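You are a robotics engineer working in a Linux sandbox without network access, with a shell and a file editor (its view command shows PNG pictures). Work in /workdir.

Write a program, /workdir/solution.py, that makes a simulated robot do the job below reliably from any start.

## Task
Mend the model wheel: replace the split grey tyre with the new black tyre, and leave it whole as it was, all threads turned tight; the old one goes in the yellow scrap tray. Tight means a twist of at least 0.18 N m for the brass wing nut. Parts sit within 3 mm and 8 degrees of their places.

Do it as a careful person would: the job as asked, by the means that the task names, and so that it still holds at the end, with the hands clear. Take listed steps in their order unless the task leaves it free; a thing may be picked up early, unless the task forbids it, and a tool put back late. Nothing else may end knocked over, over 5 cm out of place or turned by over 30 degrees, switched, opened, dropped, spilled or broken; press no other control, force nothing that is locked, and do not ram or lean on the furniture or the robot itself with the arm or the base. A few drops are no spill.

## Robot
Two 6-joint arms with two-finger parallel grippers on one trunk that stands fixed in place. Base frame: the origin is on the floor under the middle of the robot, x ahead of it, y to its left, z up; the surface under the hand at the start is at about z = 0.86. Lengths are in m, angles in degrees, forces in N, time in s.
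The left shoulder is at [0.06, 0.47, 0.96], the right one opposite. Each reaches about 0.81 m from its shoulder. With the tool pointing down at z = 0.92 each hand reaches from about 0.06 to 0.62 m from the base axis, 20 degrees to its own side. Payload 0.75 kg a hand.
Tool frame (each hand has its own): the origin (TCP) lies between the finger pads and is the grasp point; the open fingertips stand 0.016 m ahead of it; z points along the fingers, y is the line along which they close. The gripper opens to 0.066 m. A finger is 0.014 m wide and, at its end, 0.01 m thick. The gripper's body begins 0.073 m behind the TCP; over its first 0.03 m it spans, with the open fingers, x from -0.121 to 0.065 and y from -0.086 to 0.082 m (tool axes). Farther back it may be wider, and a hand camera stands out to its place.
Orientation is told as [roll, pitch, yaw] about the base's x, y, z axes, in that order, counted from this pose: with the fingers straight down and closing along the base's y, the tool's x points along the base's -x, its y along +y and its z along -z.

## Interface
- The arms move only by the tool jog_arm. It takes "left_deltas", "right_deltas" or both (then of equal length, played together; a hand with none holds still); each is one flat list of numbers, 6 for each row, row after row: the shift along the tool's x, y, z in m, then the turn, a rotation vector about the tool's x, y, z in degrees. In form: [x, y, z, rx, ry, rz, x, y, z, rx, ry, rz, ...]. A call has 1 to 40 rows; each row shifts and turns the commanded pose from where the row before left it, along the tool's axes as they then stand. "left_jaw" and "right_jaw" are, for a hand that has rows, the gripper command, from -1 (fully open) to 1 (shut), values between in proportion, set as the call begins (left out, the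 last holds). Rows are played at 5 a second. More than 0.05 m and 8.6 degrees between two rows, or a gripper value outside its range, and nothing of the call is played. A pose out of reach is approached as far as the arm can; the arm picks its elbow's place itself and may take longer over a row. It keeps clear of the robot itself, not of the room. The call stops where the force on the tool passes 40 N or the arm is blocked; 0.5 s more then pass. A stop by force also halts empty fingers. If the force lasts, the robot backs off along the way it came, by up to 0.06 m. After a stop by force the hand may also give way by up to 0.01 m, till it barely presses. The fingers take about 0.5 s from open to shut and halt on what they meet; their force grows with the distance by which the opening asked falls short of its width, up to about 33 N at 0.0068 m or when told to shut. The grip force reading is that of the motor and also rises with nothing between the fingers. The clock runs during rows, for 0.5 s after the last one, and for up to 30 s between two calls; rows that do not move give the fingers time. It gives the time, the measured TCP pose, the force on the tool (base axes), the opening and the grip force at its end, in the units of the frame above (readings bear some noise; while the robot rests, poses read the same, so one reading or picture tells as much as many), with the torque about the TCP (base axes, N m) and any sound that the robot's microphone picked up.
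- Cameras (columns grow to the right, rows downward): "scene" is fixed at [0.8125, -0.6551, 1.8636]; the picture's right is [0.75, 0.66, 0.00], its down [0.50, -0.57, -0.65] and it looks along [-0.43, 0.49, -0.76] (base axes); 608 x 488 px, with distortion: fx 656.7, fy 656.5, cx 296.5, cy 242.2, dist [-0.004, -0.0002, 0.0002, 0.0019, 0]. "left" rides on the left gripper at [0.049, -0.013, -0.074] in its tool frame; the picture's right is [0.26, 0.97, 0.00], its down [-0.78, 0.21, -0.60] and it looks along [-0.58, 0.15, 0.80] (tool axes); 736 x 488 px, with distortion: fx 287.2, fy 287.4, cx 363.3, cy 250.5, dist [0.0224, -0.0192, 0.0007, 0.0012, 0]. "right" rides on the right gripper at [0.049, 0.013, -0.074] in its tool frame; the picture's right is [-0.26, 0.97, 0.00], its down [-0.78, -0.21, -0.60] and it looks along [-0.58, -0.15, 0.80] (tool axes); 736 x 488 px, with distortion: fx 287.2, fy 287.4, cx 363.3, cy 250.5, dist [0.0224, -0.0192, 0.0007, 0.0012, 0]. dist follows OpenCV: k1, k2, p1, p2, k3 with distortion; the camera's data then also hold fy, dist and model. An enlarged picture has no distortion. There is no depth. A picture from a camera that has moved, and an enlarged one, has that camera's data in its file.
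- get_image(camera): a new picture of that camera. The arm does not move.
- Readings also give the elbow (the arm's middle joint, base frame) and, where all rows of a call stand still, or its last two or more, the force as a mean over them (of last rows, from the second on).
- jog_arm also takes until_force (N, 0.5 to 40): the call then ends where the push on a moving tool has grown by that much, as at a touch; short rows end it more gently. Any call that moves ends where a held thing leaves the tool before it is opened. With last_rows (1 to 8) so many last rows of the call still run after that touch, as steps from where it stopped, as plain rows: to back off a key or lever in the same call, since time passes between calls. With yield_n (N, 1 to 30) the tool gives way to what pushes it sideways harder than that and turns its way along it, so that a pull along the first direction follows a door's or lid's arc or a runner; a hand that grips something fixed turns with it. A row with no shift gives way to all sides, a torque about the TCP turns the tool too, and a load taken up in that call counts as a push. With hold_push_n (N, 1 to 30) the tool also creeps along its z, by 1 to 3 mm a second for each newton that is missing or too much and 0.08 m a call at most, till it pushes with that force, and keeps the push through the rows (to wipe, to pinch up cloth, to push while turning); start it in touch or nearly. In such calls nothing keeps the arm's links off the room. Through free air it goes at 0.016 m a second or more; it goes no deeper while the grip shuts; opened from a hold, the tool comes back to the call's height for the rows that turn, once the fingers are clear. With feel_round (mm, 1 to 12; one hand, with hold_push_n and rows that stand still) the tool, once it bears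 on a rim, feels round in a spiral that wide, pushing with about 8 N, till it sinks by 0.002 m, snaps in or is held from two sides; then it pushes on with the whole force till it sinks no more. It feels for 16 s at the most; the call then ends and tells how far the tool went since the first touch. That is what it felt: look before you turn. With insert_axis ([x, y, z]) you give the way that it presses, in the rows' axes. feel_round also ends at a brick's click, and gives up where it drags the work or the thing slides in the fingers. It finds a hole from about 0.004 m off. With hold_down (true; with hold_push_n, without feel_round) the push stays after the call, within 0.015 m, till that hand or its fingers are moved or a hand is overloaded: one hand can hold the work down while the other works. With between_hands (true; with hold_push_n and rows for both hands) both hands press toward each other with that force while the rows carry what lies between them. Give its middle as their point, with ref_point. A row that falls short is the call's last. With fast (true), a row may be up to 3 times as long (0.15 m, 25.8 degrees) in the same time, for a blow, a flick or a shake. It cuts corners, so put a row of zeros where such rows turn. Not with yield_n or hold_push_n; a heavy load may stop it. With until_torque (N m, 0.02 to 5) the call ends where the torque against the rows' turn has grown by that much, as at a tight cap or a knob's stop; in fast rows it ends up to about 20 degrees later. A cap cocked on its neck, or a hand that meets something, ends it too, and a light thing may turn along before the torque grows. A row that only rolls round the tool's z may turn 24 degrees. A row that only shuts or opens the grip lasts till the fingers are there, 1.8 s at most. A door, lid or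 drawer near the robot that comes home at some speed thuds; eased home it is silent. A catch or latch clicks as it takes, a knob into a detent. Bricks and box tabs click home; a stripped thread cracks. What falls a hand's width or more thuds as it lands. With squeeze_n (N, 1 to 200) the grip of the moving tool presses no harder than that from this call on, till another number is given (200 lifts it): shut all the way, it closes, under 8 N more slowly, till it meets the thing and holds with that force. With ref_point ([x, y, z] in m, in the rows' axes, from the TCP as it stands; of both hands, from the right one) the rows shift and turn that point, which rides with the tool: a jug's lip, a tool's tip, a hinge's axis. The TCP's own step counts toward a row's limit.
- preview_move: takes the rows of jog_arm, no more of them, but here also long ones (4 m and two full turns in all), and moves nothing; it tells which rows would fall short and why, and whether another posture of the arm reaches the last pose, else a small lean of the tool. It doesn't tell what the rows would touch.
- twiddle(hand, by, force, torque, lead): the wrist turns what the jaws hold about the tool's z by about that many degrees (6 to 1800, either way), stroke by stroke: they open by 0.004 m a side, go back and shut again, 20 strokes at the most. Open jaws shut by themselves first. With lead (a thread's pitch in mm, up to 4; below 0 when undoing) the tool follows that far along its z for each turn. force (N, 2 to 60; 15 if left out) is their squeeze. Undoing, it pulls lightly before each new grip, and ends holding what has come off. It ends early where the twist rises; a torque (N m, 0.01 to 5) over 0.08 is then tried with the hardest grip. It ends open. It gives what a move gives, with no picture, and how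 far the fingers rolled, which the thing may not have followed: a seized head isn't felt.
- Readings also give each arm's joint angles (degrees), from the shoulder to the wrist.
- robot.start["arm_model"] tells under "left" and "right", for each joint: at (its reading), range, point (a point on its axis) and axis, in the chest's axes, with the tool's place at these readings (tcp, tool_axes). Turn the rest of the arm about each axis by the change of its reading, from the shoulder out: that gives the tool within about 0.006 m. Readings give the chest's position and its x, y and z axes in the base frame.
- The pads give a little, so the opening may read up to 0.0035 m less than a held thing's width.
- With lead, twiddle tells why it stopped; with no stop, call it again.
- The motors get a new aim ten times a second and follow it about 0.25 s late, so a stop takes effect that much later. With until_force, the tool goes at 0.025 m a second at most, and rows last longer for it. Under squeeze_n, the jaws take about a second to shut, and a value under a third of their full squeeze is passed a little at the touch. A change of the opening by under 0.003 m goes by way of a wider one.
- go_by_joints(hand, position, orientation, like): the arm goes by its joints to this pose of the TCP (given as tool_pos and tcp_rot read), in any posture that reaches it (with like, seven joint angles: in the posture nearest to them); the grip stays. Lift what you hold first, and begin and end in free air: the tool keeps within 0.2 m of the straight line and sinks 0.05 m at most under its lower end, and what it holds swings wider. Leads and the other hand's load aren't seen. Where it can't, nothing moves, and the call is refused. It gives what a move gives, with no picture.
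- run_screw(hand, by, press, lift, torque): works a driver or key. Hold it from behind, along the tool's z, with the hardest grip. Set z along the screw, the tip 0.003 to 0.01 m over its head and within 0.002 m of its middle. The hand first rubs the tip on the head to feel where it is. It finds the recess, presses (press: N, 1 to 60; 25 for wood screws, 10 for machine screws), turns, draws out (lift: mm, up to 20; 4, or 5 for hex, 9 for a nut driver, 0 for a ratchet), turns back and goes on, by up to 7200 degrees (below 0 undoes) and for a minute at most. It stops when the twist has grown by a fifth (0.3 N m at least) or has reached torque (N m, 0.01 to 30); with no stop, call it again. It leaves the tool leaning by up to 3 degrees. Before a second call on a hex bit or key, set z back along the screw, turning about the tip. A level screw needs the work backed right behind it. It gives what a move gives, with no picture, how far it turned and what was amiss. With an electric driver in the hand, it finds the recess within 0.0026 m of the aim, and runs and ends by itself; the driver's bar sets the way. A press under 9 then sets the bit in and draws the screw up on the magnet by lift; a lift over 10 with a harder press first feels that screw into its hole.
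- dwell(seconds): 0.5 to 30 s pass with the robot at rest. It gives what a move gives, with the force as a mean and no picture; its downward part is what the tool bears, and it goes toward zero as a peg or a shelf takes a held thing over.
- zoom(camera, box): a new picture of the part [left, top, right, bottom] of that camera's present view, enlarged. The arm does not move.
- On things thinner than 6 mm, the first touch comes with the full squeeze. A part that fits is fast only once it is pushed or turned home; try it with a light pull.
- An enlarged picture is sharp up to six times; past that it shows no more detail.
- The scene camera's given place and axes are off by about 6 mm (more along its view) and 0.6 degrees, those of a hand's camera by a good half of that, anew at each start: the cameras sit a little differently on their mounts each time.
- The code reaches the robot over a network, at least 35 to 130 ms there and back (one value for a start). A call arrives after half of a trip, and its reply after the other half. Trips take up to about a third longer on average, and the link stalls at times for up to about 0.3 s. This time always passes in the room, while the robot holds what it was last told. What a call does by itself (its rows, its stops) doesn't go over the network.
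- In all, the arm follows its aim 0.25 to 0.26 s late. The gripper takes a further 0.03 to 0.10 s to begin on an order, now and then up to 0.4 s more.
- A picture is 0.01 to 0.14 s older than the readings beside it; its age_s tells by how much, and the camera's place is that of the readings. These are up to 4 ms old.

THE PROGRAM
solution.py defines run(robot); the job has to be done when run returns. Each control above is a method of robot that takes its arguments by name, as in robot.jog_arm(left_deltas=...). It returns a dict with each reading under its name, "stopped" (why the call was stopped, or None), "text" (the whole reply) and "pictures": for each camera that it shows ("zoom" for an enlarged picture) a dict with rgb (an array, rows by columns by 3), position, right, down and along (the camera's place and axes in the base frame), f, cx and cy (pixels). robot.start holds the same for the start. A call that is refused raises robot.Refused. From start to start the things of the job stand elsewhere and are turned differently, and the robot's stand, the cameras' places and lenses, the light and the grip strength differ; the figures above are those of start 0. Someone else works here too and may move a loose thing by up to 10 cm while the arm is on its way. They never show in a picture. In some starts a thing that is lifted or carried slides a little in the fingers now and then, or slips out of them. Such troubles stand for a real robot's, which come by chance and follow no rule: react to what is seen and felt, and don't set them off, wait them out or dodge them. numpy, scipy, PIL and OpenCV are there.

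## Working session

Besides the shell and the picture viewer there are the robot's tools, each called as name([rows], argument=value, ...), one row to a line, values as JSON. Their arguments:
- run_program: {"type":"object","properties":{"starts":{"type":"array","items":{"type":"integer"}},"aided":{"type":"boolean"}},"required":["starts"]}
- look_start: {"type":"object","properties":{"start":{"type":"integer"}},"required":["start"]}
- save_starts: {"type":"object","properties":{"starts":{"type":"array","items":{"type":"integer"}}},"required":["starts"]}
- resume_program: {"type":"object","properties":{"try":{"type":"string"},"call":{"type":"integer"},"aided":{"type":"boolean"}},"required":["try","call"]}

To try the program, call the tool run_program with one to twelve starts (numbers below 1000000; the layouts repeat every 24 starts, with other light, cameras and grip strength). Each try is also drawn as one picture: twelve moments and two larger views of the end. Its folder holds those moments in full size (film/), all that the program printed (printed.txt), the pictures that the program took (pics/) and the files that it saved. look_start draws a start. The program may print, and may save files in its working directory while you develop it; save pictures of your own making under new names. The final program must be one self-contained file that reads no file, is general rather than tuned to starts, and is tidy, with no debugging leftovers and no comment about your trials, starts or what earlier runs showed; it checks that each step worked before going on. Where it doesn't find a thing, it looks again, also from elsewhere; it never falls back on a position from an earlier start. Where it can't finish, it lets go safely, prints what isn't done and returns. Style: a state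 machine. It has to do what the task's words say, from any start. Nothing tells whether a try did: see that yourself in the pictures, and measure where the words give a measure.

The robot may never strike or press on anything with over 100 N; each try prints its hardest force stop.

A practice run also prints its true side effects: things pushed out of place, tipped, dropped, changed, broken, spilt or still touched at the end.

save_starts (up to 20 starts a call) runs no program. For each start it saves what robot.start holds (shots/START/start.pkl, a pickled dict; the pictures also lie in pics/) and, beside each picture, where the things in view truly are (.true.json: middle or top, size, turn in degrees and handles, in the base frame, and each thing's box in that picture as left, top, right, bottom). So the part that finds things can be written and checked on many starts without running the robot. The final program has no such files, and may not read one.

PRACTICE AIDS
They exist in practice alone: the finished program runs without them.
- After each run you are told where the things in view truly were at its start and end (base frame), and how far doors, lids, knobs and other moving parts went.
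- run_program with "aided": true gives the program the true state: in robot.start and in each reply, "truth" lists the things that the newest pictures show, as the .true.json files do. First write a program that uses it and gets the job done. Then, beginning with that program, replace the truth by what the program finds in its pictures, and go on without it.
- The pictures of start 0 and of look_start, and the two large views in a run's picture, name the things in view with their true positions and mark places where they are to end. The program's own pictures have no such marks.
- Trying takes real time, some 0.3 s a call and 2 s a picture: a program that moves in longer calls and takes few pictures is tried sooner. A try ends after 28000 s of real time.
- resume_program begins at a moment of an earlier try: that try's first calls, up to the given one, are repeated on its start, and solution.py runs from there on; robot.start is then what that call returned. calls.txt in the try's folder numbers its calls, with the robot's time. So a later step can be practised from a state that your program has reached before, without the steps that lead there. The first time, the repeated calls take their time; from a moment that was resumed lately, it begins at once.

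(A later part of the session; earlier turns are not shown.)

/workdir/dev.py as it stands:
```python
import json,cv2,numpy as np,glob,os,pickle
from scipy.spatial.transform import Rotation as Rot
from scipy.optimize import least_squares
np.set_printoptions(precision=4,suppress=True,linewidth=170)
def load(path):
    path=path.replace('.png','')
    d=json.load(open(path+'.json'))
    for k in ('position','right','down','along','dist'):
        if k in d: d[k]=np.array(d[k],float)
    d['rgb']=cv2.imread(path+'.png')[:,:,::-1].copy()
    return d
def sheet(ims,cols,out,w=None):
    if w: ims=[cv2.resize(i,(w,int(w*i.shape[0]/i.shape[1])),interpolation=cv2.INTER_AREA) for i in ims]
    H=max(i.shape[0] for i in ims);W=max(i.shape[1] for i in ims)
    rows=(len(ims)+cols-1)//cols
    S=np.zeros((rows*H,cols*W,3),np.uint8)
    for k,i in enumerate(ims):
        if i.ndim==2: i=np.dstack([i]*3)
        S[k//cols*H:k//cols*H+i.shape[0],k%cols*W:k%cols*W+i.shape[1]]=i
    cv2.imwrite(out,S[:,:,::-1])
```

```bash
cd /workdir && sed -n 381,721p src/c_job.py; cat src/z_debug.py src/x_drop.py; cat lg.sh; cat sh.py; cat ed.py
```

```text
        part = self.part

        def cost(yaw):
            tool_place, axes = self.setting_down(arm, place, yaw)
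            gaps = self.width, max(part.opening, self.width + 0.008)
            crowding = self.awkwardness(arm, tool_place, axes, gaps, ground) if ground else abs(yaw - arm.azimuth(place))
            return crowding + (Pose(tool_place, axes) * self.held).tilt

        yaw = min(arm.azimuth(place) + np.arange(-150, 151, 15), key=cost)
        self.travel(arm, *arm.above(*self.setting_down(arm, place, yaw), 0.035))
        if look:
            self.in_hand(arm)
        tool_place, axes = self.setting_down(arm, place, yaw)
        arm.approach(tool_place, axes, 0.018)
        arm.creep(tool_place - 0.002 * UP, slack=0.004)
        self.let_go(arm)
        note('let go', part.name, 'tilt', part.pose.tilt)  #D
        level = look and part.pose.tilt < 30
        part.pose = Pose(at(part.pose.place, place[2]), righting(part.pose.axes[:, 2]) @ part.pose.axes) if level else None
        if level:
            self.spot(arm, part)

    def set_aside(self, arm, taker, look=True):
        """Put the held part on the bare table near the wheel, where the taker can get it too."""
        self.rise(arm, self.TRAVEL)
        ground = self.ground(self.part)
        chart, radius = ground[0], self.part.radius
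        places = np.dstack([chart.places, np.full(chart.room.shape, TABLE + 0.05)])
        spare = np.min([one.slack(places, FINGERS_DOWN) + 0.03 * (one is not self.main) for one in (arm, taker)], axis=0)
        away = np.linalg.norm(chart.places - self.axle[:2], axis=-1)
        worth = (4 * np.minimum(chart.room - radius, 0.035) + np.minimum(spare, 0.05) + 2 * np.minimum(spare, 0)
                 - 0.5 * away - 4 * np.maximum(0.105 - away, 0) - (chart.room < radius + 0.005))
        cell = np.unravel_index(worth.argmax(), worth.shape)
        note('spot', places[cell] - self.axle, chart.room[cell], spare[cell])  #D
        self.put_down(arm, at(chart.places[cell], TABLE), ground, look)

    def take_off(self, part):
        arm, square = self.take(part, [self.main])
        self.set_aside(arm, self.main, square)

    def fetch(self, part, takers, skew):
        """Get a part into the hand of one of the takers, askew by so many degrees at most; it may be set down on the way."""
        for _ in range(8):
            arm, square = self.take(part, takers)
            if square and arm in takers and self.in_hand(arm) <= skew:
                return arm
            self.set_aside(arm, takers[0], square)
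        raise Failed(f'the {part.name} cannot be taken squarely')

    def put_on(self, arm, part, skew, roll=0):
        """Lower the held part onto the axle till its foot is down at its seat; a nut only as far as the thread."""
        yaw, home = arm.azimuth(self.axle) + roll, part.entry - 0.001 if part is self.nut else part.seat
        middle = (part.entry + home) / 2
        self.travel(arm, *arm.above(*self.standing(at(self.axle, middle), yaw), self.CLEAR + 0.008 - middle))
        for shift in 0.0012 * np.array([[0, 0, 0], [1, 0, 0], [-1, 0, 0], [0, 1, 0], [0, -1, 0]]):
            if self.in_hand(arm) > skew + 3:
                break
            arm.approach(*self.standing(at(self.axle + shift, middle), yaw), self.CLEAR - middle)
            goal = at(self.axle + shift, home - 0.002)
            short = arm.creep(goal, self.held.place, step=0.002, ease=0.004 * (part is not self.nut))
            note('came to', self.carried(arm).place[2])  #D
            self.check_grip(arm)
            if short < 0.005:
                return
            self.lift(arm)
        raise Mishap(f'the {part.name} does not go onto the axle')

    def fit(self, part, skew):
        """One try at seating a part on the axle, with a look at how it sits."""
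        arm = self.fetch(part, [self.main], skew)
        self.put_on(arm, part, skew)
        self.let_go(arm)
        self.spot(arm, part)

    # The wing nut

    def see_nut(self):
        """Look at the nut on the stud, between the open fingers; the height of its foot."""
        nut = self.part = self.nut
        view = self.close_up(self.main, nut, nut.pose, 0.008)
        guesses = nut.rests(self.axle, nut.pose.place[2] + np.array([-0.0015, 0.0015]))
        pose, mark = match([view], NUT, guesses, 0.005, [1, 1, 3, 2, 2, 10])
        if mark < 0.3 or apart(pose.place, self.axle) > 0.004:
            raise Mishap('the wing nut is not on the stud')
        nut.pose = Pose(at(self.axle, pose.place[2]), spin(pose.yaw))
        return pose.place[2]

    def on_stud(self):
        return self.on_axle(self.nut) and apart(self.nut.pose.place, self.axle) < 0.004 and self.nut.pose.tilt < 15

    def grip_nut(self, sense):
        """Grip the nut on the stud with the hand rolled back for a stroke; sense 1 undoes it."""
        arm, nut = self.main, self.nut
        azimuth = arm.azimuth(self.axle)
        place = at(self.axle, max(0.9465, nut.pose.place[2] + 0.018))
        axes = pointing_down(azimuth + sense * (wrap(sense * (nut.pose.yaw - azimuth) + 70, 180) - 70))
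        if apart(arm.pose()[0], place) > 0.005 or arm.pose()[0][2] > place[2] + 0.012:
            self.travel(arm, *arm.above(place, axes, 0.03))
            arm.open_to(nut.opening, 1)
            arm.approach(place, axes, 0.02)
        else:
            arm.roll_to(wrap(yaw_of(axes) - azimuth))
        if arm.pose()[0][2] < 0.9442:
            arm.creep(at(place, 0.9455))
        elif arm.pose()[0][2] > place[2] + 0.002:
            arm.creep(place + 0.001 * UP, step=0.002)
        arm.centre(place, 0.0008)
        self.shut(arm, nut, nut.width)

    def release_nut(self):
        arm = self.main
        self.nut.pose, self.held = Pose(self.nut.pose.place, spin(self.carried(arm).yaw)), None
        arm.open_to(self.nut.opening)
        return self.see_nut()

    # States

    def find_wheel(self):
        for arm in self.arms:
            self.park(arm)
        self.axle, best = None, 0.25
        for place, _ in Chart([0.45, 0.0], 0.4).patches(self.scene(), 'red', 0.924, 0.021, 3):
            guesses = [Pose(at(place, TABLE), spin(yaw)) for yaw in range(0, 90, 5)]
            wheel, mark = match([self.scene(place - 0.03 * UP, 0.065)], WHEEL, guesses, 0.012, [3, 3, 3, 1, 1, 5])
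            if mark > best:
                break
        else:
            raise Mishap('the wheel is not to be found')
        self.axle = at(wheel.carry([0, 0, 0.06]), TABLE)
        self.main = self.busy = min(self.arms, key=lambda arm: apart(self.axle, arm.shoulder))
        align(self)  #D
        self.stand = Pose(self.axle, spin(wheel.yaw))
        self.see_tray([self.overview])
        for part in (self.nut, self.ring, self.old_tyre, self.rim):
            part.pose = Pose(at(self.axle, part.seat))
        self.locate(self.new_tyre, afar=True)
        self.calibrate(self.main, WHEEL, self.stand, (RING, Pose(at(self.axle, self.ring.seat))))
        self.see_nut()
        return self.undo_nut

    def undo_nut(self):
        """Half turns, till the nut has climbed the thread and climbs no more; the wheel has to stay down as it is lifted."""
        arm, nut = self.main, self.nut
        if not self.on_stud():
            return self.remove_nut
        heights = [nut.pose.place[2]]
        while len(heights) < 6 or heights[-1] < nut.seat + 0.004 or sum(heights[-2:]) - sum(heights[-6:-4]) > 0.0024:
            if len(heights) > 30:
                raise Failed('the wing nut does not come loose')
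            self.grip_nut(1)
            arm.roll_to(110)
            heights.append(self.release_nut())
        note('heights', np.array(heights) * 1000)  #D
        self.grip_nut(1)
        arm.roll_to(110)
        foot = self.carried(arm).place
        arm.creep(foot + 0.003 * UP, self.held.place, ease=0)
        view = self.close_up(arm, self.ring, self.ring.pose, 0.008)
        ring, mark = match([view], RING, self.ring.near(self.ring.pose), 0.004, [2, 2, 3, 2, 2, 1])
        if mark > 0.25 and ring.place[2] > self.ring.seat + 0.002:
            arm.creep(foot - 0.001 * UP, self.held.place)
            self.release_nut()
            return self.undo_nut
        self.lift(arm)
        self.set_aside(arm, arm)
        return self.remove_nut

    def remove_nut(self):
        if not self.on_axle(self.nut):
            return self.start_nut if self.refitted else self.remove_ring
        self.take_off(self.nut)
        return self.remove_nut

    def remove_ring(self):
        if not self.on_axle(self.ring):
            return self.scrap_tyre
        self.take_off(self.ring)
        return self.remove_ring

    def scrapped(self):
        """Whether the grey tyre lies on the floor of the tray."""
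        if self.tray is None:
            self.park(self.busy)
            self.see_tray([self.scene()])
        tyre = self.locate(self.old_tyre)
        offset = self.tray.inverse().carry(tyre.carry(TYRE.middle))
        return np.abs(offset[:2]).max() < 0.036 and offset[2] < 0.022 and tyre.tilt < 12

    def scrap_tyre(self):
        """A tyre that has fallen into the tray is taken up once more, if it can be, and set down properly."""
        if self.scrapped() and self.binned:
            return self.inspect if self.tight else self.fit_tyre
        self.binned = self.scrapped()
        swings = {arm: arm.swing_for(self.tray.place + 0.05 * UP, FINGERS_DOWN) for arm in self.arms}
        takers = [arm for arm in self.arms if swings[arm] <= max(22, min(swings.values()))]
        arm, self.binned = self.fetch(self.old_tyre, takers, 30), False
        for _ in range(3):
            place = self.tray.place
            self.travel(arm, at(place - 0.03 * along(arm.azimuth(place)), self.TRAVEL + 0.02))
            self.see_tray([self.scene(), arm.look()])
            if apart(place, self.tray.place) < 0.015:
                break
        if arm.swing_for(self.tray.place + 0.05 * UP, FINGERS_DOWN) > 36:
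            raise Mishap('the scrap tray is beyond this arm')
        self.put_down(arm, self.tray.place + 0.004 * UP)
        self.binned = True
        return self.scrap_tyre

    def rim_seated(self):
        if self.rim.pose is not None:
            self.travel(self.main, at(self.axle, self.TRAVEL))
            self.spot(self.main, self.rim)
        return self.seated(self.rim)

    def fit_tyre(self):
        tyre = self.new_tyre
        if self.seated(tyre):
            return self.fit_ring
        if self.on_axle(tyre):
            self.take_off(tyre)
        elif self.rim_seated():
            self.fit(tyre, 26)
        else:
            self.fit(self.rim, 15)
        return self.fit_tyre

    def fit_ring(self):
        if self.seated(self.ring):
            return self.start_nut
        self.fit(self.ring, 14)
        return self.fit_ring

    def start_nut(self):
        """Set the nut on the stud and give it most of a turn."""
        self.refitted = True
        if self.on_stud():
            return self.drive_nut
        arm = self.fetch(self.nut, [self.main], 6)
        self.put_on(arm, self.nut, 6, 140)
        self.nut.pose = self.carried(arm)
        arm.roll_to(-140, 14)
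        arm.nudge(0.008 * UP)
        self.release_nut()
        return self.drive_nut

    def drive_nut(self):
        """Half turns, till the nut meets the ring."""
        arm, nut = self.main, self.nut
        if not self.on_stud():
            return self.start_nut
        heights = [nut.pose.place[2]]
        while len(heights) < 7 or heights[-1] < heights[-7] - 0.001:
            self.grip_nut(-1)
            met = arm.roll_to(-110, 10, until_torque=0.12)['stopped']
            heights.append(self.release_nut())
            if met and heights[-1] < nut.seat + 0.002:
                note('heights', np.array(heights) * 1000)  #D
                return self.tighten_nut
        note('heights', np.array(heights) * 1000)  #D
        return self.undo_nut

    def tighten_nut(self):
        arm, twists = self.main, [0.0]
        self.locate(self.nut)
        self.grip_nut(-1)
        while np.mean(twists[-2:]) < self.TIGHT and arm.roll_angle() > -150 and len(twists) < 80:
            arm.jog([0, 0, 0, 0, 0, 1.5] * 2 + STILL * 3)
            twists.append(arm.now().torque[2])
        note('twists', *twists)  #D
        self.release_nut()
        self.tight = np.mean(twists[-2:]) >= self.TIGHT
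        return self.inspect if self.tight else self.drive_nut

    def inspect(self):
        self.travel(self.main, at(self.axle, self.TRAVEL))
        for part in (self.nut, self.ring):
            self.locate(part)
            self.spot(self.main, part)
            if not self.seated(part):
                raise Failed(f'the {part.name} is not in its place')
        self.old_tyre.pose = self.tray = None
        self.locate(self.old_tyre, afar=True)
        return None if self.scrapped() else self.scrap_tyre

    def aloft(self, arm):
        """Whether a part is in the hand and would fall if it were let go."""
        if self.held is None or arm.now().gap < 0.002:
            return False
        pose = self.carried(arm)
        return self.part.lowest(pose) > (self.part.entry + 0.001 if apart(pose.place, self.axle) < 0.006 else TABLE + 0.012)

    def recover(self):
        """After a mishap: set down what is still in the hand, get clear, and forget where the part was."""
        arm, part = self.busy, self.part
        if arm is None:
            return
        try:
            if self.aloft(arm):
                self.width = arm.now().gap
                self.set_aside(arm, self.main, look=False)
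        finally:
            self.held = None
            if part:
                part.pose = None
            arm.open_to(max(0.04, arm.now().gap + 0.01))
            self.rise(arm, self.TRAVEL)
            arm.open_to(0.066, 1)

    def withdraw(self):
        if self.busy:
            self.park(self.busy)


def run(robot):
    job = Job(robot)
    state, trouble, mishaps = job.find_wheel, None, 0
    for _ in range(60):
        try:
            if trouble:
                job.recover()
            trouble = None
            enter(job, state)  #D
            state = state()
        except (Mishap, robot.Refused) as mishap:
            print('Mishap:', mishap)
            note('MISHAP', mishap)  #D
            trouble, mishaps = mishap, mishaps + 1
        except Failed as failure:
            trouble = failure
            break
        if state is None or mishaps > 12:
            break
    for step in [job.recover] * bool(trouble) + [job.withdraw]:
        try:
            step()
        except (Failed, robot.Refused) as failure:
            print('While clearing the hands:', failure)
    if state is None:
        print('Done: the new tyre is on, the wing nut is tight and the old tyre is in the tray.')
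    else:
        print(f'Not done: "{state.__name__.replace("_", " ")}" and the steps after it;', trouble or 'too many tries')


import pickle, sys, time, traceback
np.set_printoptions(precision=1, suppress=True, linewidth=220)
DBG = {'job': None, 'off': np.zeros(3), 'n': 0, 'calls': 0, 'log': open('log.txt', 'w'), 'truth': {}, 't0': time.time()}
_call = Link.call
def _counted(self, control, **a):
    r = _call(self, control, **a); DBG['calls'] += 1
    for t in r.get('truth') or []:
        if 'centre' in t: DBG['truth'][t['name']] = (t, DBG['calls'])
    return r
Link.call = _counted
def fmt(v):
    if isinstance(v, (float, np.floating)): return f'{v:.4f}'.rstrip('0') if abs(v) < 2 else f'{v:.1f}'
    if isinstance(v, np.ndarray) and np.abs(v).max() < 0.5: return np.array2string(v, precision=3)
    return str(v)
def note(*a):
    print(f"#{DBG['calls']}", *map(fmt, a), file=DBG['log'], flush=True)
def rel(p):
    j = DBG['job']
    return (p - (j.axle * [1, 1, 0] if j and j.axle is not None else 0)) * 1000
def trace(arm, rows, reply):
    n = arm.now()
    if not hasattr(arm, 'aim'): arm.aim = Reading(arm.link.robot.start, arm.side)
    for r in np.reshape(rows, (-1, 6)):
        arm.aim.place = arm.aim.place + arm.aim.axes @ r[:3]; arm.aim.axes = arm.aim.axes @ turn(np.radians(r[3:]))
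    extra = [k for k in reply if 'reach' in k or 'sound' in k or 'heard' in k or 'micro' in k]
    if reply['stopped'] or any('reach' in k for k in extra): arm.aim = arm.now()
    p, R = arm.pose(); j = DBG['job']; az = arm.azimuth(p); M = spin(az).T
    who = [f.name for f in traceback.extract_stack()[-7:-2] if f.name not in ('jog', 'run', '<module>')][-3:]
    held = f" foot={rel(j.carried(arm).place)} lean={np.degrees((M @ R @ j.held.axes)[:2, 2])}" if j and j.held else f" p={rel(p)} lean={np.degrees(-(M @ R)[:2, 2])}"
    note(' ', '/'.join(who), f"{arm.side[0]}{held} roll={wrap(yaw_of(R) - az):.0f} aim={M @ (arm.aim.place - n.place) * 1000} gap={n.gap * 1000:.1f} F={M @ n.force} Tz={n.torque[2]}", reply['stopped'] or '', [(k, reply[k]) for k in extra] or '')
NAMES = {id(NUT): 'brass wing nut', id(RING): 'red bead ring', id(TYRE): 'tyre', id(RIM): 'rim', id(WHEEL): 'wheel'}
def true_of(name):
    for k, (t, n) in DBG['truth'].items():
        if k.endswith(name) and n >= DBG['calls'] - 1: return t
def record(views, shape, pose):
    v = views[0]; DBG['n'] += 1; name = NAMES.get(id(shape), '?'); name = DBG['job'].part.name if name == 'tyre' else name; m = likeness(views, shape, pose); t = true_of(name)
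    tr = f"| true {rel(np.array(t['centre']) + DBG['off']) - [0, 0, shape.middle[2] * 1000]} tilt {t['tilt']} yaw {t['yaw']}" if t else ''
    who = traceback.extract_stack()[-3].name
    note(f"SEE{DBG['n']}", who, name, rel(pose.carry(shape.middle) - shape.middle), f'tilt {pose.tilt:.1f} yaw {pose.yaw:.0f} m={m:.2f}', tr)
    im = np.ascontiguousarray((255 * (v.rgb / 255.) ** 0.8).astype(np.uint8)); P, U, N = shape.outline(v, pose)
    for u, q in zip(U, edges_near(v, shape, pose, 0.0004)[3]): cv2.circle(im, tuple(u.round().astype(int)), 2, (0, 255, 0) if q > 0.3 else (255, 0, 255), -1)
    cv2.putText(im, f"{DBG['n']} #{DBG['calls']} {who} {name} {m:.2f}", (5, 28), 0, 0.9, (0, 255, 255), 2)
    cv2.imwrite(f"see{DBG['n']:03d}.jpg", im[:, :, ::-1])
    pickle.dump(dict(call=DBG['calls'], name=name, who=who, f=v.f, middle=v.middle, place=v.place, axes=v.axes, tool=(v.tool.place, v.tool.axes) if v.arm else None, pose=(pose.place, pose.axes), true=t, off=DBG['off'], white=v.white, m=m), open(f"see{DBG['n']:03d}.pkl", 'wb'))
def align(job):
    t = DBG['truth'].get('red bead ring')
    if t: DBG['off'] = (job.axle - t[0]['centre']) * [1, 1, 0]
    note('axle', job.axle * 1000, 'off', DBG['off'] * 1000)
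def save(name, *things):
    class P(pickle.Pickler):
        def persistent_id(self, o):
            if isinstance(o, Link): return 'link'
            if isinstance(o, (type, Shape)):
                return next((k for k, v in globals().items() if v is o and k[0].isupper()), None)
        def reducer_override(self, o):
            if type(o).__name__ == 'View': return type(None), ()
            if globals().get(type(o).__name__) is type(o): return object.__new__, (type(o),), o.__dict__
            return NotImplemented
    P(open(name, 'wb')).dump(things)
def restore(link, path):
    class U(pickle.Unpickler):
        def persistent_load(self, n): return link if n == 'link' else globals()[n]
    return U(open(path, 'rb')).load()
def enter(job, state):
    DBG['job'] = job
    line = f"== {state.__name__} call {DBG['calls']} t={job.link.reply['clock']:.0f} real={time.time() - DBG['t0']:.0f}"
    note(line)
    save(f"state{DBG['calls']}.pkl", job, state.__name__, DBG['off'])


PLAN = {'wing nut': 0.8, 'bead ring': 0.4, 'grey tyre': 0.5, 'black tyre': 0.5}
_jog = Arm.jog
def _dropping(self, rows, jaw=None, **o):
    j = DBG['job']
    if 'rng' not in DBG:
        DBG['rng'] = np.random.default_rng(int(abs(self.link.robot.start['left_tool_pos'][0] * 1e7 + self.link.robot.start['right_tool_pos'][1] * 1e5)) + SEED); DBG['dropped'] = set()
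    names = [f.name for f in traceback.extract_stack()]
    if j and j.held and 'travel' in names and 'rise' not in names and 'recover' not in names and self.pose()[0][2] > 0.975 and len(rows) > 6:
        key = j.part.name, 'put_on' in names
        if key not in DBG['dropped']:
            DBG['dropped'].add(key)
            if DBG['rng'].random() < PLAN[j.part.name]:
                n = int(DBG['rng'].integers(0, len(rows) // 6 + 1))
                if n: _jog(self, rows[:6 * n])
                note('FORCED DROP', *key, rel(j.carried(self).place))
                _jog(self, rows[6 * n:6 * n + 6] + STILL * 2, jaw=-1); _jog(self, STILL * 3, jaw=1)
                raise Mishap('forced drop of ' + j.part.name)
    return _jog(self, rows, jaw, **o)
Arm.jog = _dropping
SEED = 0
#!/bin/bash
# summary of a run's log without the jog lines
grep -v "  [a-z_<>]*/" runs/$1/log.txt | cut -c1-${2:-170}
import sys,cv2
from dev import sheet
ims=[]
for a in sys.argv[1:]:
    run,ns=a.split(':')
    for n in ns.split(','):
        ims.append(cv2.imread(f'runs/{run}/see{int(n):03d}.jpg')[:,:,::-1])
sheet(ims,min(3,len(ims)),'tmp/s.png',520)
class Ed:
    def __init__(s,f): s.f='/workdir/src/'+f+'.py'; s.s=open(s.f).read()
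    def rep(s,a,b,n=1):
        assert a in s.s,a
        s.s=s.s.replace(a,b) if n==0 else s.s.replace(a,b,n); return s
    def between(s,a,b,new):
        i=s.s.index(a); j=s.s.index(b,i+1) if b else len(s.s); s.s=s.s[:i]+new+s.s[j:]; return s
    def save(s): open(s.f,'w').write(s.s)
```

```bash
cd /workdir && ls runs | tail -12; ./lg.sh 031_start0 190 | grep -n "FORCED\|MISHAP\|==" | head -40; ./lg.sh 031_start0 190 | awk '/FORCED DROP wing/{f=1} f' | head -50
```

```text
029_start12
029_start15
029_start21
029_start22
029_start7
030_start11
031_start0
031_start12
031_start16
031_start19
031_start21
031_start22
1:#0 == find_wheel call 0 t=0 real=0
16:#27 == undo_nut call 27 t=37 real=45
34:#161 FORCED DROP wing nut False [ -7.2 -22.6 979.4]
35:#163 MISHAP forced drop of wing nut
36:#165 == undo_nut call 165 t=229 real=271
61:#222 MISHAP the wing nut is not to be found
62:#224 == undo_nut call 224 t=335 real=433
87:#281 MISHAP the wing nut is not to be found
88:#283 == undo_nut call 283 t=452 real=608
113:#340 MISHAP the wing nut is not to be found
114:#342 == undo_nut call 342 t=565 real=773
139:#399 MISHAP the wing nut is not to be found
140:#401 == undo_nut call 401 t=675 real=935
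165:#458 MISHAP the wing nut is not to be found
166:#460 == undo_nut call 460 t=787 real=1093
191:#517 MISHAP the wing nut is not to be found
192:#519 == undo_nut call 519 t=900 real=1250
217:#576 MISHAP the wing nut is not to be found
218:#578 == undo_nut call 578 t=1009 real=1407
243:#635 MISHAP the wing nut is not to be found
244:#637 == undo_nut call 637 t=1108 real=1542
269:#694 MISHAP the wing nut is not to be found
270:#696 == undo_nut call 696 t=1200 real=1663
295:#753 MISHAP the wing nut is not to be found
296:#755 == undo_nut call 755 t=1292 real=1781
321:#812 MISHAP the wing nut is not to be found
322:#814 == undo_nut call 814 t=1382 real=1900
347:#871 MISHAP the wing nut is not to be found
#161 FORCED DROP wing nut False [ -7.2 -22.6 979.4]
#163 MISHAP forced drop of wing nut
#165 == undo_nut call 165 t=229 real=271
#169 SEE27 locate brass wing nut [ -4.  -13.7 931.5] tilt 91.0 yaw -163 m=0.07 | true [-10.  -70.  857.6] tilt 128 yaw -124.0
#173 SEE28 locate brass wing nut [-13.9 -66.8 871.9] tilt 1.5 yaw 59 m=0.26 | true [-10.  -70.  857.6] tilt 128 yaw -124.0
#175 SEE29 locate brass wing nut [ 42.  150.5 858. ] tilt 88.6 yaw -117 m=0.24 | true [-10.  -70.  857.6] tilt 128 yaw -124.0
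#177 SEE30 locate brass wing nut [-51.1 118.3 865.1] tilt 1.9 yaw 119 m=0.20 | true [-10.  -70.  857.6] tilt 128 yaw -124.0
#179 SEE31 locate brass wing nut [ 52.6 139.6 865.6] tilt 84.9 yaw -131 m=0.16 | true [-10.  -70.  857.6] tilt 128 yaw -124.0
#183 SEE32 locate brass wing nut [ 53.3 146.8 858.9] tilt 93.3 yaw -91 m=0.24 | true [-10.  -70.  857.6] tilt 128 yaw -124.0
#184 SEE33 locate brass wing nut [-59.8 219.6 858.5] tilt 90.2 yaw 32 m=0.20 | true [-10.  -70.  857.6] tilt 128 yaw -124.0
#185 SEE34 locate brass wing nut [ 37.4 236.1 865.1] tilt 88.6 yaw -63 m=0.17 | true [-10.  -70.  857.6] tilt 128 yaw -124.0
#186 SEE35 locate brass wing nut [-40.6 115.6 864.5] tilt 86.5 yaw 171 m=0.24 | true [-10.  -70.  857.6] tilt 128 yaw -124.0
#190 SEE36 locate brass wing nut [  9.6   8.9 917. ] tilt 89.5 yaw -45 m=0.07 | true [-10.  -70.  857.6] tilt 128 yaw -124.0
#194 SEE37 locate brass wing nut [-55.6 131.5 857.9] tilt 87.3 yaw 132 m=0.14 | true [-10.  -70.  857.6] tilt 128 yaw -124.0
#196 SEE38 locate brass wing nut [-10.7 -69.4 853.1] tilt 85.6 yaw 60 m=0.24 | true [-10.  -70.  857.6] tilt 128 yaw -124.0
#198 SEE39 locate brass wing nut [ 35.4 245.4 858.9] tilt 92.0 yaw -85 m=0.22 | true [-10.  -70.  857.6] tilt 128 yaw -124.0
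#200 SEE40 locate brass wing nut [-55.4 130.8 858.5] tilt 92.1 yaw 128 m=0.26 | true [-10.  -70.  857.6] tilt 128 yaw -124.0
#204 SEE41 locate brass wing nut [ 53.2 146.8 858.9] tilt 93.2 yaw -89 m=0.24 | true [-10.  -70.  857.6] tilt 128 yaw -124.0
#205 SEE42 locate brass wing nut [-59.5 219.9 858.7] tilt 90.0 yaw 31 m=0.19 | true [-10.  -70.  857.6] tilt 128 yaw -124.0
#206 SEE43 locate brass wing nut [ 38.7 233.5 859.5] tilt 88.4 yaw -65 m=0.17 | true [-10.  -70.  857.6] tilt 128 yaw -124.0
#207 SEE44 locate brass wing nut [-40.5 115.5 864.4] tilt 86.0 yaw 171 m=0.22 | true [-10.  -70.  857.6] tilt 128 yaw -124.0
#211 SEE45 locate brass wing nut [ -9.4 -19.2 921.1] tilt 172.3 yaw -104 m=0.11 | true [-10.  -70.  857.6] tilt 128 yaw -124.0
#215 SEE46 locate brass wing nut [ -9.1 -65.5 865.1] tilt 94.2 yaw 44 m=0.19 | true [-10.  -70.  857.6] tilt 128 yaw -124.0
#219 SEE47 locate brass wing nut [ 55.1 144.1 864.3] tilt 91.3 yaw -76 m=0.23 | true [-10.  -70.  857.6] tilt 128 yaw -124.0
#220 SEE48 locate brass wing nut [-56.8 215.4 864.6] tilt 91.0 yaw 32 m=0.19 | true [-10.  -70.  857.6] tilt 128 yaw -124.0
#221 SEE49 locate brass wing nut [ 37.4 236.2 865.1] tilt 88.5 yaw -63 m=0.17 | true [-10.  -70.  857.6] tilt 128 yaw -124.0
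#222 SEE50 locate brass wing nut [-40.6 115.6 864.5] tilt 86.8 yaw 171 m=0.22 | true [-10.  -70.  857.6] tilt 128 yaw -124.0
#222 MISHAP the wing nut is not to be found
#224 == undo_nut call 224 t=335 real=433
#228 SEE51 locate brass wing nut [ 36.1 -12.7 938.1] tilt 84.7 yaw 61 m=0.07 | true [-10.  -70.  857.6] tilt 128 yaw -124.0
#232 SEE52 locate brass wing nut [-13.6 -66.7 871.8] tilt 1.0 yaw 59 m=0.27 | true [-10.  -70.  857.6] tilt 128 yaw -124.0
#234 SEE53 locate brass wing nut [-51.6 124.4 859.5] tilt 92.8 yaw 104 m=0.17 | true [-10.  -70.  857.6] tilt 128 yaw -124.0
#236 SEE54 locate brass wing nut [ 37.1 140.7 866.7] tilt 87.3 yaw -119 m=0.25 | true [-10.  -70.  857.6] tilt 128 yaw -124.0
#238 SEE55 locate brass wing nut [ 53.3 172.4 864.9] tilt 92.6 yaw 63 m=0.25 | true [-10.  -70.  857.6] tilt 128 yaw -124.0
#242 SEE56 locate brass wing nut [ 55.3 142.8 864.9] tilt 93.2 yaw -89 m=0.23 | true [-10.  -70.  857.6] tilt 128 yaw -124.0
#243 SEE57 locate brass wing nut [-60.2 219.3 858.5] tilt 92.1 yaw 34 m=0.22 | true [-10.  -70.  857.6] tilt 128 yaw -124.0
#244 SEE58 locate brass wing nut [ 37.4 236.2 865.1] tilt 88.8 yaw -63 m=0.16 | true [-10.  -70.  857.6] tilt 128 yaw -124.0
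#245 SEE59 locate brass wing nut [-49.5 124.2 859. ] tilt 84.4 yaw 134 m=0.18 | true [-10.  -70.  857.6] tilt 128 yaw -124.0
#249 SEE60 locate brass wing nut [  9.6   8.9 916.4] tilt 89.5 yaw -47 m=0.07 | true [-10.  -70.  857.6] tilt 128 yaw -124.0
#253 SEE61 locate brass wing nut [-55.2 130.5 859.2] tilt 87.9 yaw 129 m=0.29 | true [-10.  -70.  857.6] tilt 128 yaw -124.0
#255 SEE62 locate brass wing nut [ 34.9 245.1 858.8] tilt 93.3 yaw -84 m=0.23 | true [-10.  -70.  857.6] tilt 128 yaw -124.0
#257 SEE63 locate brass wing nut [ -9.8 -68.9 860.2] tilt 178.8 yaw -122 m=0.21 | true [-10.  -70.  857.6] tilt 128 yaw -124.0
#259 SEE64 locate brass wing nut [-57.8 241.  860.4] tilt 95.3 yaw 107 m=0.18 | true [-10.  -70.  857.6] tilt 128 yaw -124.0
#263 SEE65 locate brass wing nut [ 55.4 143.  865.1] tilt 92.2 yaw -91 m=0.23 | true [-10.  -70.  857.6] tilt 128 yaw -124.0
#264 SEE66 locate brass wing nut [-56.7 215.5 864.7] tilt 90.6 yaw 31 m=0.20 | true [-10.  -70.  857.6] tilt 128 yaw -124.0
#265 SEE67 locate brass wing nut [ 38.7 233.4 859.5] tilt 88.3 yaw -65 m=0.17 | true [-10.  -70.  857.6] tilt 128 yaw -124.0
#266 SEE68 locate brass wing nut [-46.6 120.5 865. ] tilt 84.3 yaw 135 m=0.20 | true [-10.  -70.  857.6] tilt 128 yaw -124.0
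#270 SEE69 locate brass wing nut [-11.5 -23.6 918.1] tilt 174.0 yaw -60 m=0.12 | true [-10.  -70.  857.6] tilt 128 yaw -124.0
#274 SEE70 locate brass wing nut [ -9.  -65.5 865.1] tilt 93.5 yaw 44 m=0.20 | true [-10.  -70.  857.6] tilt 128 yaw -124.0
#278 SEE71 locate brass wing nut [ 53.3 146.9 858.9] tilt 91.0 yaw -93 m=0.25 | true [-10.  -70.  857.6] tilt 128 yaw -124.0
```

```bash
cd /workdir && ./lg.sh 031_start12 190 | awk '/FORCED DROP bead/{f=1} f' | head -60
```

```text
#249 FORCED DROP bead ring False [-45.6 -40.7 975.3]
#251 MISHAP forced drop of bead ring
#253 == remove_ring call 253 t=308 real=365
#257 SEE31 locate red bead ring [-13.4   9.2 929.4] tilt 35.1 yaw -122 m=0.05 | true [ -62.  -107.   877.1] tilt 90 yaw 81.0
#261 SEE32 locate red bead ring [ -64.8 -110.2  871.8] tilt 40.9 yaw -122 m=0.08 | true [ -62.  -107.   877.1] tilt 90 yaw 81.0
#265 SEE33 locate red bead ring [ -67.7 -105.6  874.1] tilt 26.8 yaw -78 m=0.42 | true [ -62.  -107.   877.1] tilt 90 yaw 81.0
#265 == scrap_tyre call 265 t=320 real=382
#268 grasp grey tyre left  roll -4.2 lean [-0. -0.] cost 0.2084
#273 SEE34 spot grey tyre [  0.5  -0.4 894.1] tilt 0.5 yaw -0 m=0.43 | true [  1.    0.  894.1] tilt 0 yaw -56.0
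#273 grasp grey tyre left  roll -4.2 lean [-0. -0.] cost 0.7345
#312 SEE35 in_hand grey tyre [ -0.9   0.  943.8] tilt 2.3 yaw 0 m=0.55 | true [ -1.    0.  943.1] tilt 2 yaw -56.0
#312 held grey tyre [-0.2 -0.  21.2] [-1.1  0. ] 134.9
#318 tray [ 15.6 162.2 860. ] 65.0 0.947 [ 17. 161. 872.]
#322 SEE36 in_hand grey tyre [ 17.9 159.9 897.7] tilt 4.9 yaw 20 m=0.54 | true [ 18.  160.  898.1] tilt 5 yaw -34.0
#322 held grey tyre [-0.1 -0.  21.2] [-1.2 -0. ] 136.6
#336 let go grey tyre tilt 0.6292
#338 SEE37 spot grey tyre [ 16.  162.6 864.1] tilt 0.4 yaw 19 m=0.52 | true [ 16.  163.  864.1] tilt 0 yaw -35.0
#338 == scrap_tyre call 338 t=386 real=462
#338 == fit_tyre call 338 t=386 real=462
#343 SEE38 spot rim [ -0.   -0.1 890. ] tilt 0.3 yaw 0 m=0.60 | true [  0.    0.  889.5] tilt 0 yaw -59.0
#346 grasp black tyre left  roll -28.7 lean [-0. -0.] cost 2.3
#351 SEE39 spot black tyre [ -0.9 -70.3 859.9] tilt 1.1 yaw -4 m=0.48 | true [ -1.  -70.  860.1] tilt 0 yaw 147.0
#351 grasp black tyre left  roll -43.7 lean [-0. -0.] cost 11.0
#395 SEE40 in_hand black tyre [ -4.  -67.  880.6] tilt 2.0 yaw -3 m=0.61 | true [ -4.  -66.  880.1] tilt 2 yaw 147.0
#395 held black tyre [ 0.4 -0.1 20.1] [-1.3  0.4] 93.1
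#397 FORCED DROP black tyre True [ -0.3 -40.6 971.4]
#399 MISHAP forced drop of black tyre
#401 == fit_tyre call 401 t=444 real=522
#405 SEE41 locate black tyre [-15.8  10.1 907.7] tilt 25.6 yaw 15 m=0.11 | true [   0.  -167.   860.1] tilt 180 yaw -167.0
#409 SEE42 locate black tyre [ 14.9 161.7 866.8] tilt 1.2 yaw -0 m=0.52 | true [   0.  -167.   860.1] tilt 180 yaw -167.0
#411 SEE43 locate black tyre [152.1  49.5 885.4] tilt 90.6 yaw -164 m=0.09 | true [   0.  -167.   860.1] tilt 180 yaw -167.0
#413 SEE44 locate black tyre [  -9.8 -112.9  878.6] tilt 89.5 yaw -60 m=0.10 | true [   0.  -167.   860.1] tilt 180 yaw -167.0
#415 SEE45 locate black tyre [ 107.8 -307.1  883.1] tilt 91.9 yaw -45 m=0.06 | true [   0.  -167.   860.1] tilt 180 yaw -167.0
#419 SEE46 locate black tyre [   0.5 -168.4  869.6] tilt 0.6 yaw 2 m=0.61 | true [   0.  -167.   860.1] tilt 180 yaw -167.0
#423 SEE47 spot rim [  0.3  -0.3 890.1] tilt 0.3 yaw 0 m=0.61 | true [  0.    0.  889.5] tilt 0 yaw -59.0
#426 grasp black tyre left  roll 22.2 lean [-14.6  -6. ] cost 19.8
#431 SEE48 spot black tyre [  -3.2 -166.3  865.4] tilt 1.7 yaw 2 m=0.31 | true [   0.  -167.   860.1] tilt 180 yaw -167.0
#431 grasp black tyre left  roll 22.4 lean [-14.6  -6. ] cost 23.4
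#453 SEE49 in_hand black tyre [  -1.3 -165.5  880.1] tilt 0.4 yaw 0 m=0.60 | true [  -2.  -165.   880.1] tilt 180 yaw -167.0
#453 held black tyre [ 3.1  0.1 30.3] [-17.4  -0.4] 148.5
#458 SEE50 in_hand black tyre [  1.4  -0.9 959.8] tilt 6.3 yaw -10 m=0.63 | true [  1.    0.  960.1] tilt 174 yaw -178.0
#458 held black tyre [ 3.   0.1 30.4] [-17.3  -0.5] 148.6
#497 came to 0.8942
#502 SEE51 spot black tyre [  0.3  -0.1 894.1] tilt 0.4 yaw -10 m=0.46 | true [  0.    0.  894.1] tilt 180 yaw -178.0
#502 == fit_tyre call 502 t=546 real=647
#502 == fit_ring call 502 t=546 real=647
#505 grasp bead ring left  roll 62.8 lean [-12.  -24.1] cost 10.0
#511 SEE52 spot red bead ring [ -62.5 -106.5  876.5] tilt 26.6 yaw -76 m=0.22 | true [ -62.  -107.   877.1] tilt 90 yaw 81.0
#511 MISHAP the bead ring is not as it should be
#515 == fit_ring call 515 t=559 real=659
#519 SEE53 locate red bead ring [-14.5   7.5 929.3] tilt 39.3 yaw -104 m=0.06 | true [ -62.  -107.   877.1] tilt 90 yaw 81.0
#523 SEE54 locate red bead ring [ -65.1 -107.2  875.2] tilt 43.0 yaw -135 m=0.07 | true [ -62.  -107.   877.1] tilt 90 yaw 81.0
#527 SEE55 locate red bead ring [ -71.2 -104.3  869.3] tilt 28.9 yaw -87 m=0.53 | true [ -62.  -107.   877.1] tilt 90 yaw 81.0
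#530 grasp bead ring left  roll 59.8 lean [-13.2 -23.4] cost 9.6
#535 SEE56 spot red bead ring [ -54.4 -105.   869.9] tilt 28.8 yaw -85 m=0.14 | true [ -62.  -107.   877.1] tilt 90 yaw 81.0
#535 MISHAP the bead ring is not as it should be
#539 == fit_ring call 539 t=589 real=693
#543 SEE57 locate red bead ring [-14.7   7.5 929.5] tilt 39.7 yaw -104 m=0.05 | true [ -62.  -107.   877.1] tilt 90 yaw 81.0
#547 SEE58 locate red bead ring [ -64.8 -105.   878.4] tilt 37.6 yaw -118 m=0.08 | true [ -62.  -107.   877.1] tilt 90 yaw 81.0
#551 SEE59 locate red bead ring [ -68.3 -105.5  874.4] tilt 29.4 yaw -87 m=0.55 | true [ -62.  -107.   877.1] tilt 90 yaw 81.0
```

```bash
cd /workdir && python3 sh.py 031_start0:28,38,63 031_start12:32,33,52
```

```text
(no output)
```

View /workdir/tmp/s.png

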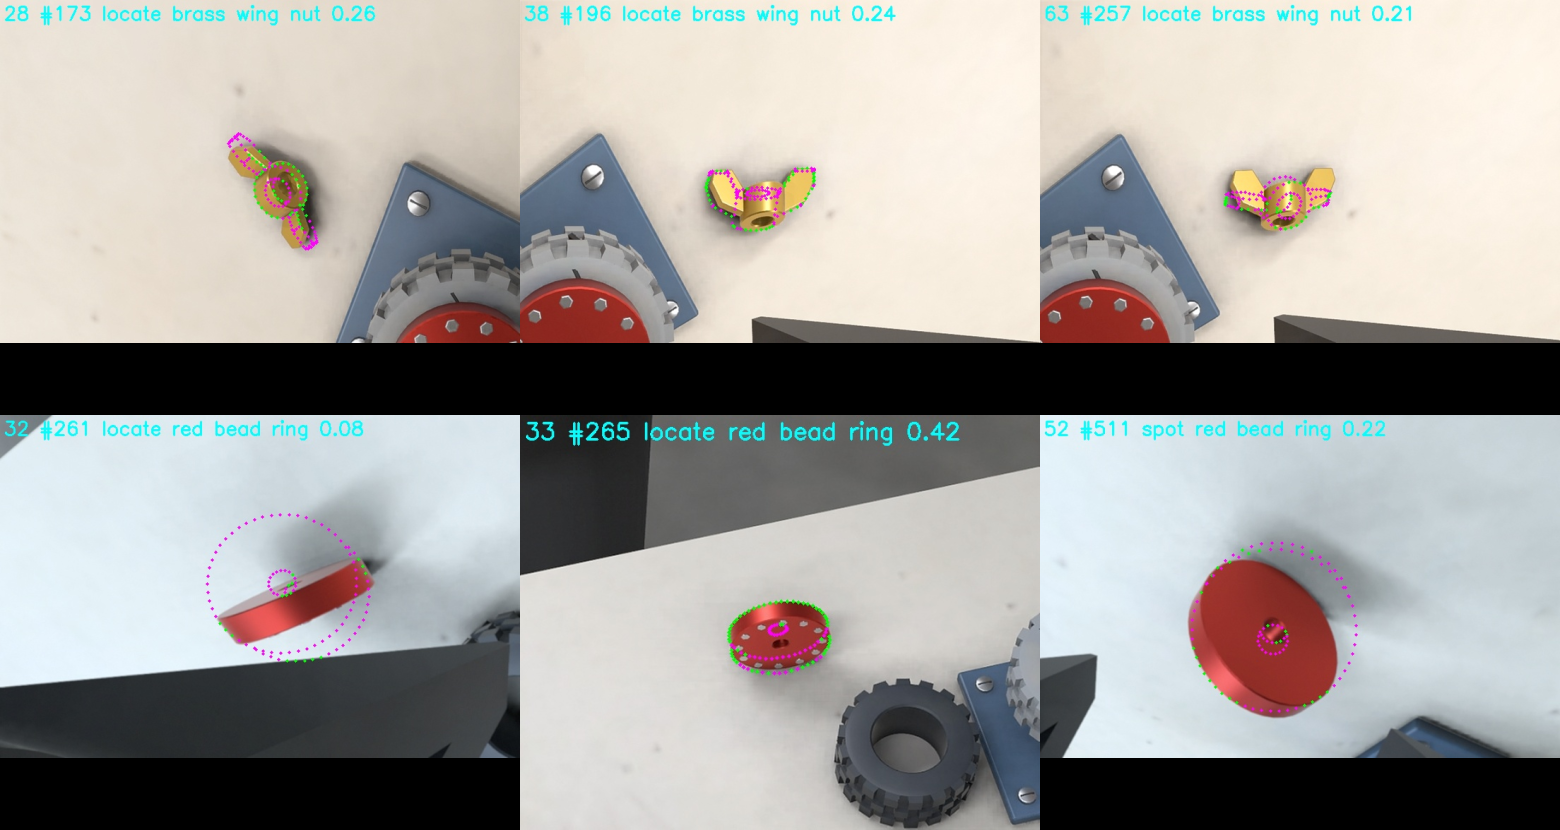

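```bash
cd /workdir && for d in runs/0[123]*; do [ -f $d/log.txt ] || continue; grep -H "MISHAP\|FORCED" $d/log.txt | grep -v "forced drop\|not to be found" | cut -c1-120 | sed 's/runs\///; s/\/log.txt//' | uniq -f1 | head -8; done | tail -90; ls runs | wc -l
```

```text
027_start1:#366 MISHAP the grey tyre is not as it should be
027_start1:#708 MISHAP the black tyre is not as it should be
027_start2:#384 MISHAP the grey tyre is not as it should be
027_start5:#423 MISHAP the grey tyre is not as it should be
027_start6:#350 MISHAP the grey tyre is not as it should be
028_start11:#366 MISHAP the black tyre is not seen in the hand
028_start14:#562 MISHAP stopped in row 4 (left hand): the held thing left the tool; the commanded pose is n
028_start14:#598 MISHAP stopped in row 5 (left hand): the held thing left the tool; the commanded pose is n
028_start20:#398 MISHAP the bead ring is not as it should be
028_start5:#804 MISHAP the grey tyre is out of reach
029_start0:#191 FORCED DROP wing nut False [  3.6 -21.3 977.8]
029_start0:#444 FORCED DROP bead ring True [-25.9 -92.8 973.1]
029_start0:#523 MISHAP stopped in row 2 (right hand): the force on the tool passed its limit at 43 N (the r
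029_start0:#539 MISHAP stopped in row 2 (right hand): the force on the tool passed its limit at 42 N (the r
029_start0:#556 MISHAP stopped in row 2 (right hand): the force on the tool passed its limit at 50 N (the r
029_start0:#572 MISHAP stopped in row 2 (right hand): the force on the tool passed its limit at 44 N (the r
029_start0:#587 MISHAP stopped in row 2 (right hand): the force on the tool passed its limit at 42 N (the r
029_start0:#602 MISHAP stopped in row 2 (right hand): the force on the tool passed its limit at 41 N (the r
029_start12:#181 FORCED DROP wing nut False [-73.2 -44.5 975.9]
029_start12:#227 FORCED DROP bead ring False [ 49.8  32.2 983.9]
029_start12:#351 FORCED DROP black tyre True [ -1.2 -50.8 969.6]
029_start12:#403 FORCED DROP black tyre False [ 39.7   0.9 972.1]
029_start12:#669 MISHAP the fingers do not get down to the wing nut
029_start12:#714 MISHAP the wing nut is not well in the hand
029_start12:#742 MISHAP the fingers do not get down to the wing nut
029_start15:#201 FORCED DROP wing nut False [ 65.4  64.2 980.5]
029_start15:#254 FORCED DROP bead ring False [-35.3 -32.9 976.4]
029_start15:#305 FORCED DROP grey tyre False [ -8.9  19.  976.6]
029_start15:#426 FORCED DROP black tyre True [-30.3 -95.8 965.2]
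029_start15:#614 FORCED DROP bead ring True [-95.7 -62.2 976.7]
029_start15:#763 FORCED DROP wing nut True [ 51.5  44.9 973.1]
029_start21:#236 FORCED DROP wing nut False [-83.2  84.3 979.5]
029_start21:#492 FORCED DROP bead ring True [ -1.2  -4.5 972.1]
029_start21:#521 MISHAP stopped in row 7 (right hand): the arm was blocked (hand on something outside); the
029_start21:#762 MISHAP the bead ring is not as it should be
029_start22:#165 FORCED DROP wing nut False [ -1.6  -0.7 978.5]
029_start22:#277 FORCED DROP grey tyre False [-64.6  92.1 980.1]
029_start22:#314 MISHAP the hand cannot be set true
029_start7:#208 FORCED DROP wing nut False [-14.    7.8 969.1]
029_start7:#509 MISHAP the wing nut is not as it should be
029_start7:#563 FORCED DROP wing nut True [  1.2  -0.1 971.1]
031_start0:#161 FORCED DROP wing nut False [ -7.2 -22.6 979.4]
031_start12:#199 FORCED DROP wing nut False [-71.6  61.8 981. ]
031_start12:#249 FORCED DROP bead ring False [-45.6 -40.7 975.3]
031_start12:#397 FORCED DROP black tyre True [ -0.3 -40.6 971.4]
031_start12:#511 MISHAP the bead ring is not as it should be
031_start16:#315 FORCED DROP grey tyre False [ -0.8   1.1 977.8]
031_start16:#600 FORCED DROP wing nut True [-32.9  19.8 981.2]
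031_start19:#205 FORCED DROP wing nut False [-41.   43.4 969.2]
031_start19:#282 FORCED DROP bead ring False [  0.2  -0.2 969.1]
031_start19:#621 MISHAP stopped in row 2 (left hand): the held thing left the tool; the commanded pose is n
031_start21:#194 FORCED DROP wing nut False [-80.6  80.6 977.4]
031_start21:#489 FORCED DROP bead ring True [ -1.2  -1.3 984.8]
031_start21:#579 MISHAP the wing nut is not as it should be
031_start21:#704 FORCED DROP wing nut True [-79.7  65.8 974.7]
031_start22:#207 FORCED DROP wing nut False [ -0.7  -0.9 962.9]
031_start22:#232 MISHAP stopped in row 9 (right hand): the held thing left the tool; the commanded pose is 
031_start22:#452 FORCED DROP grey tyre False [-66.2  95.1 979.3]
58
```

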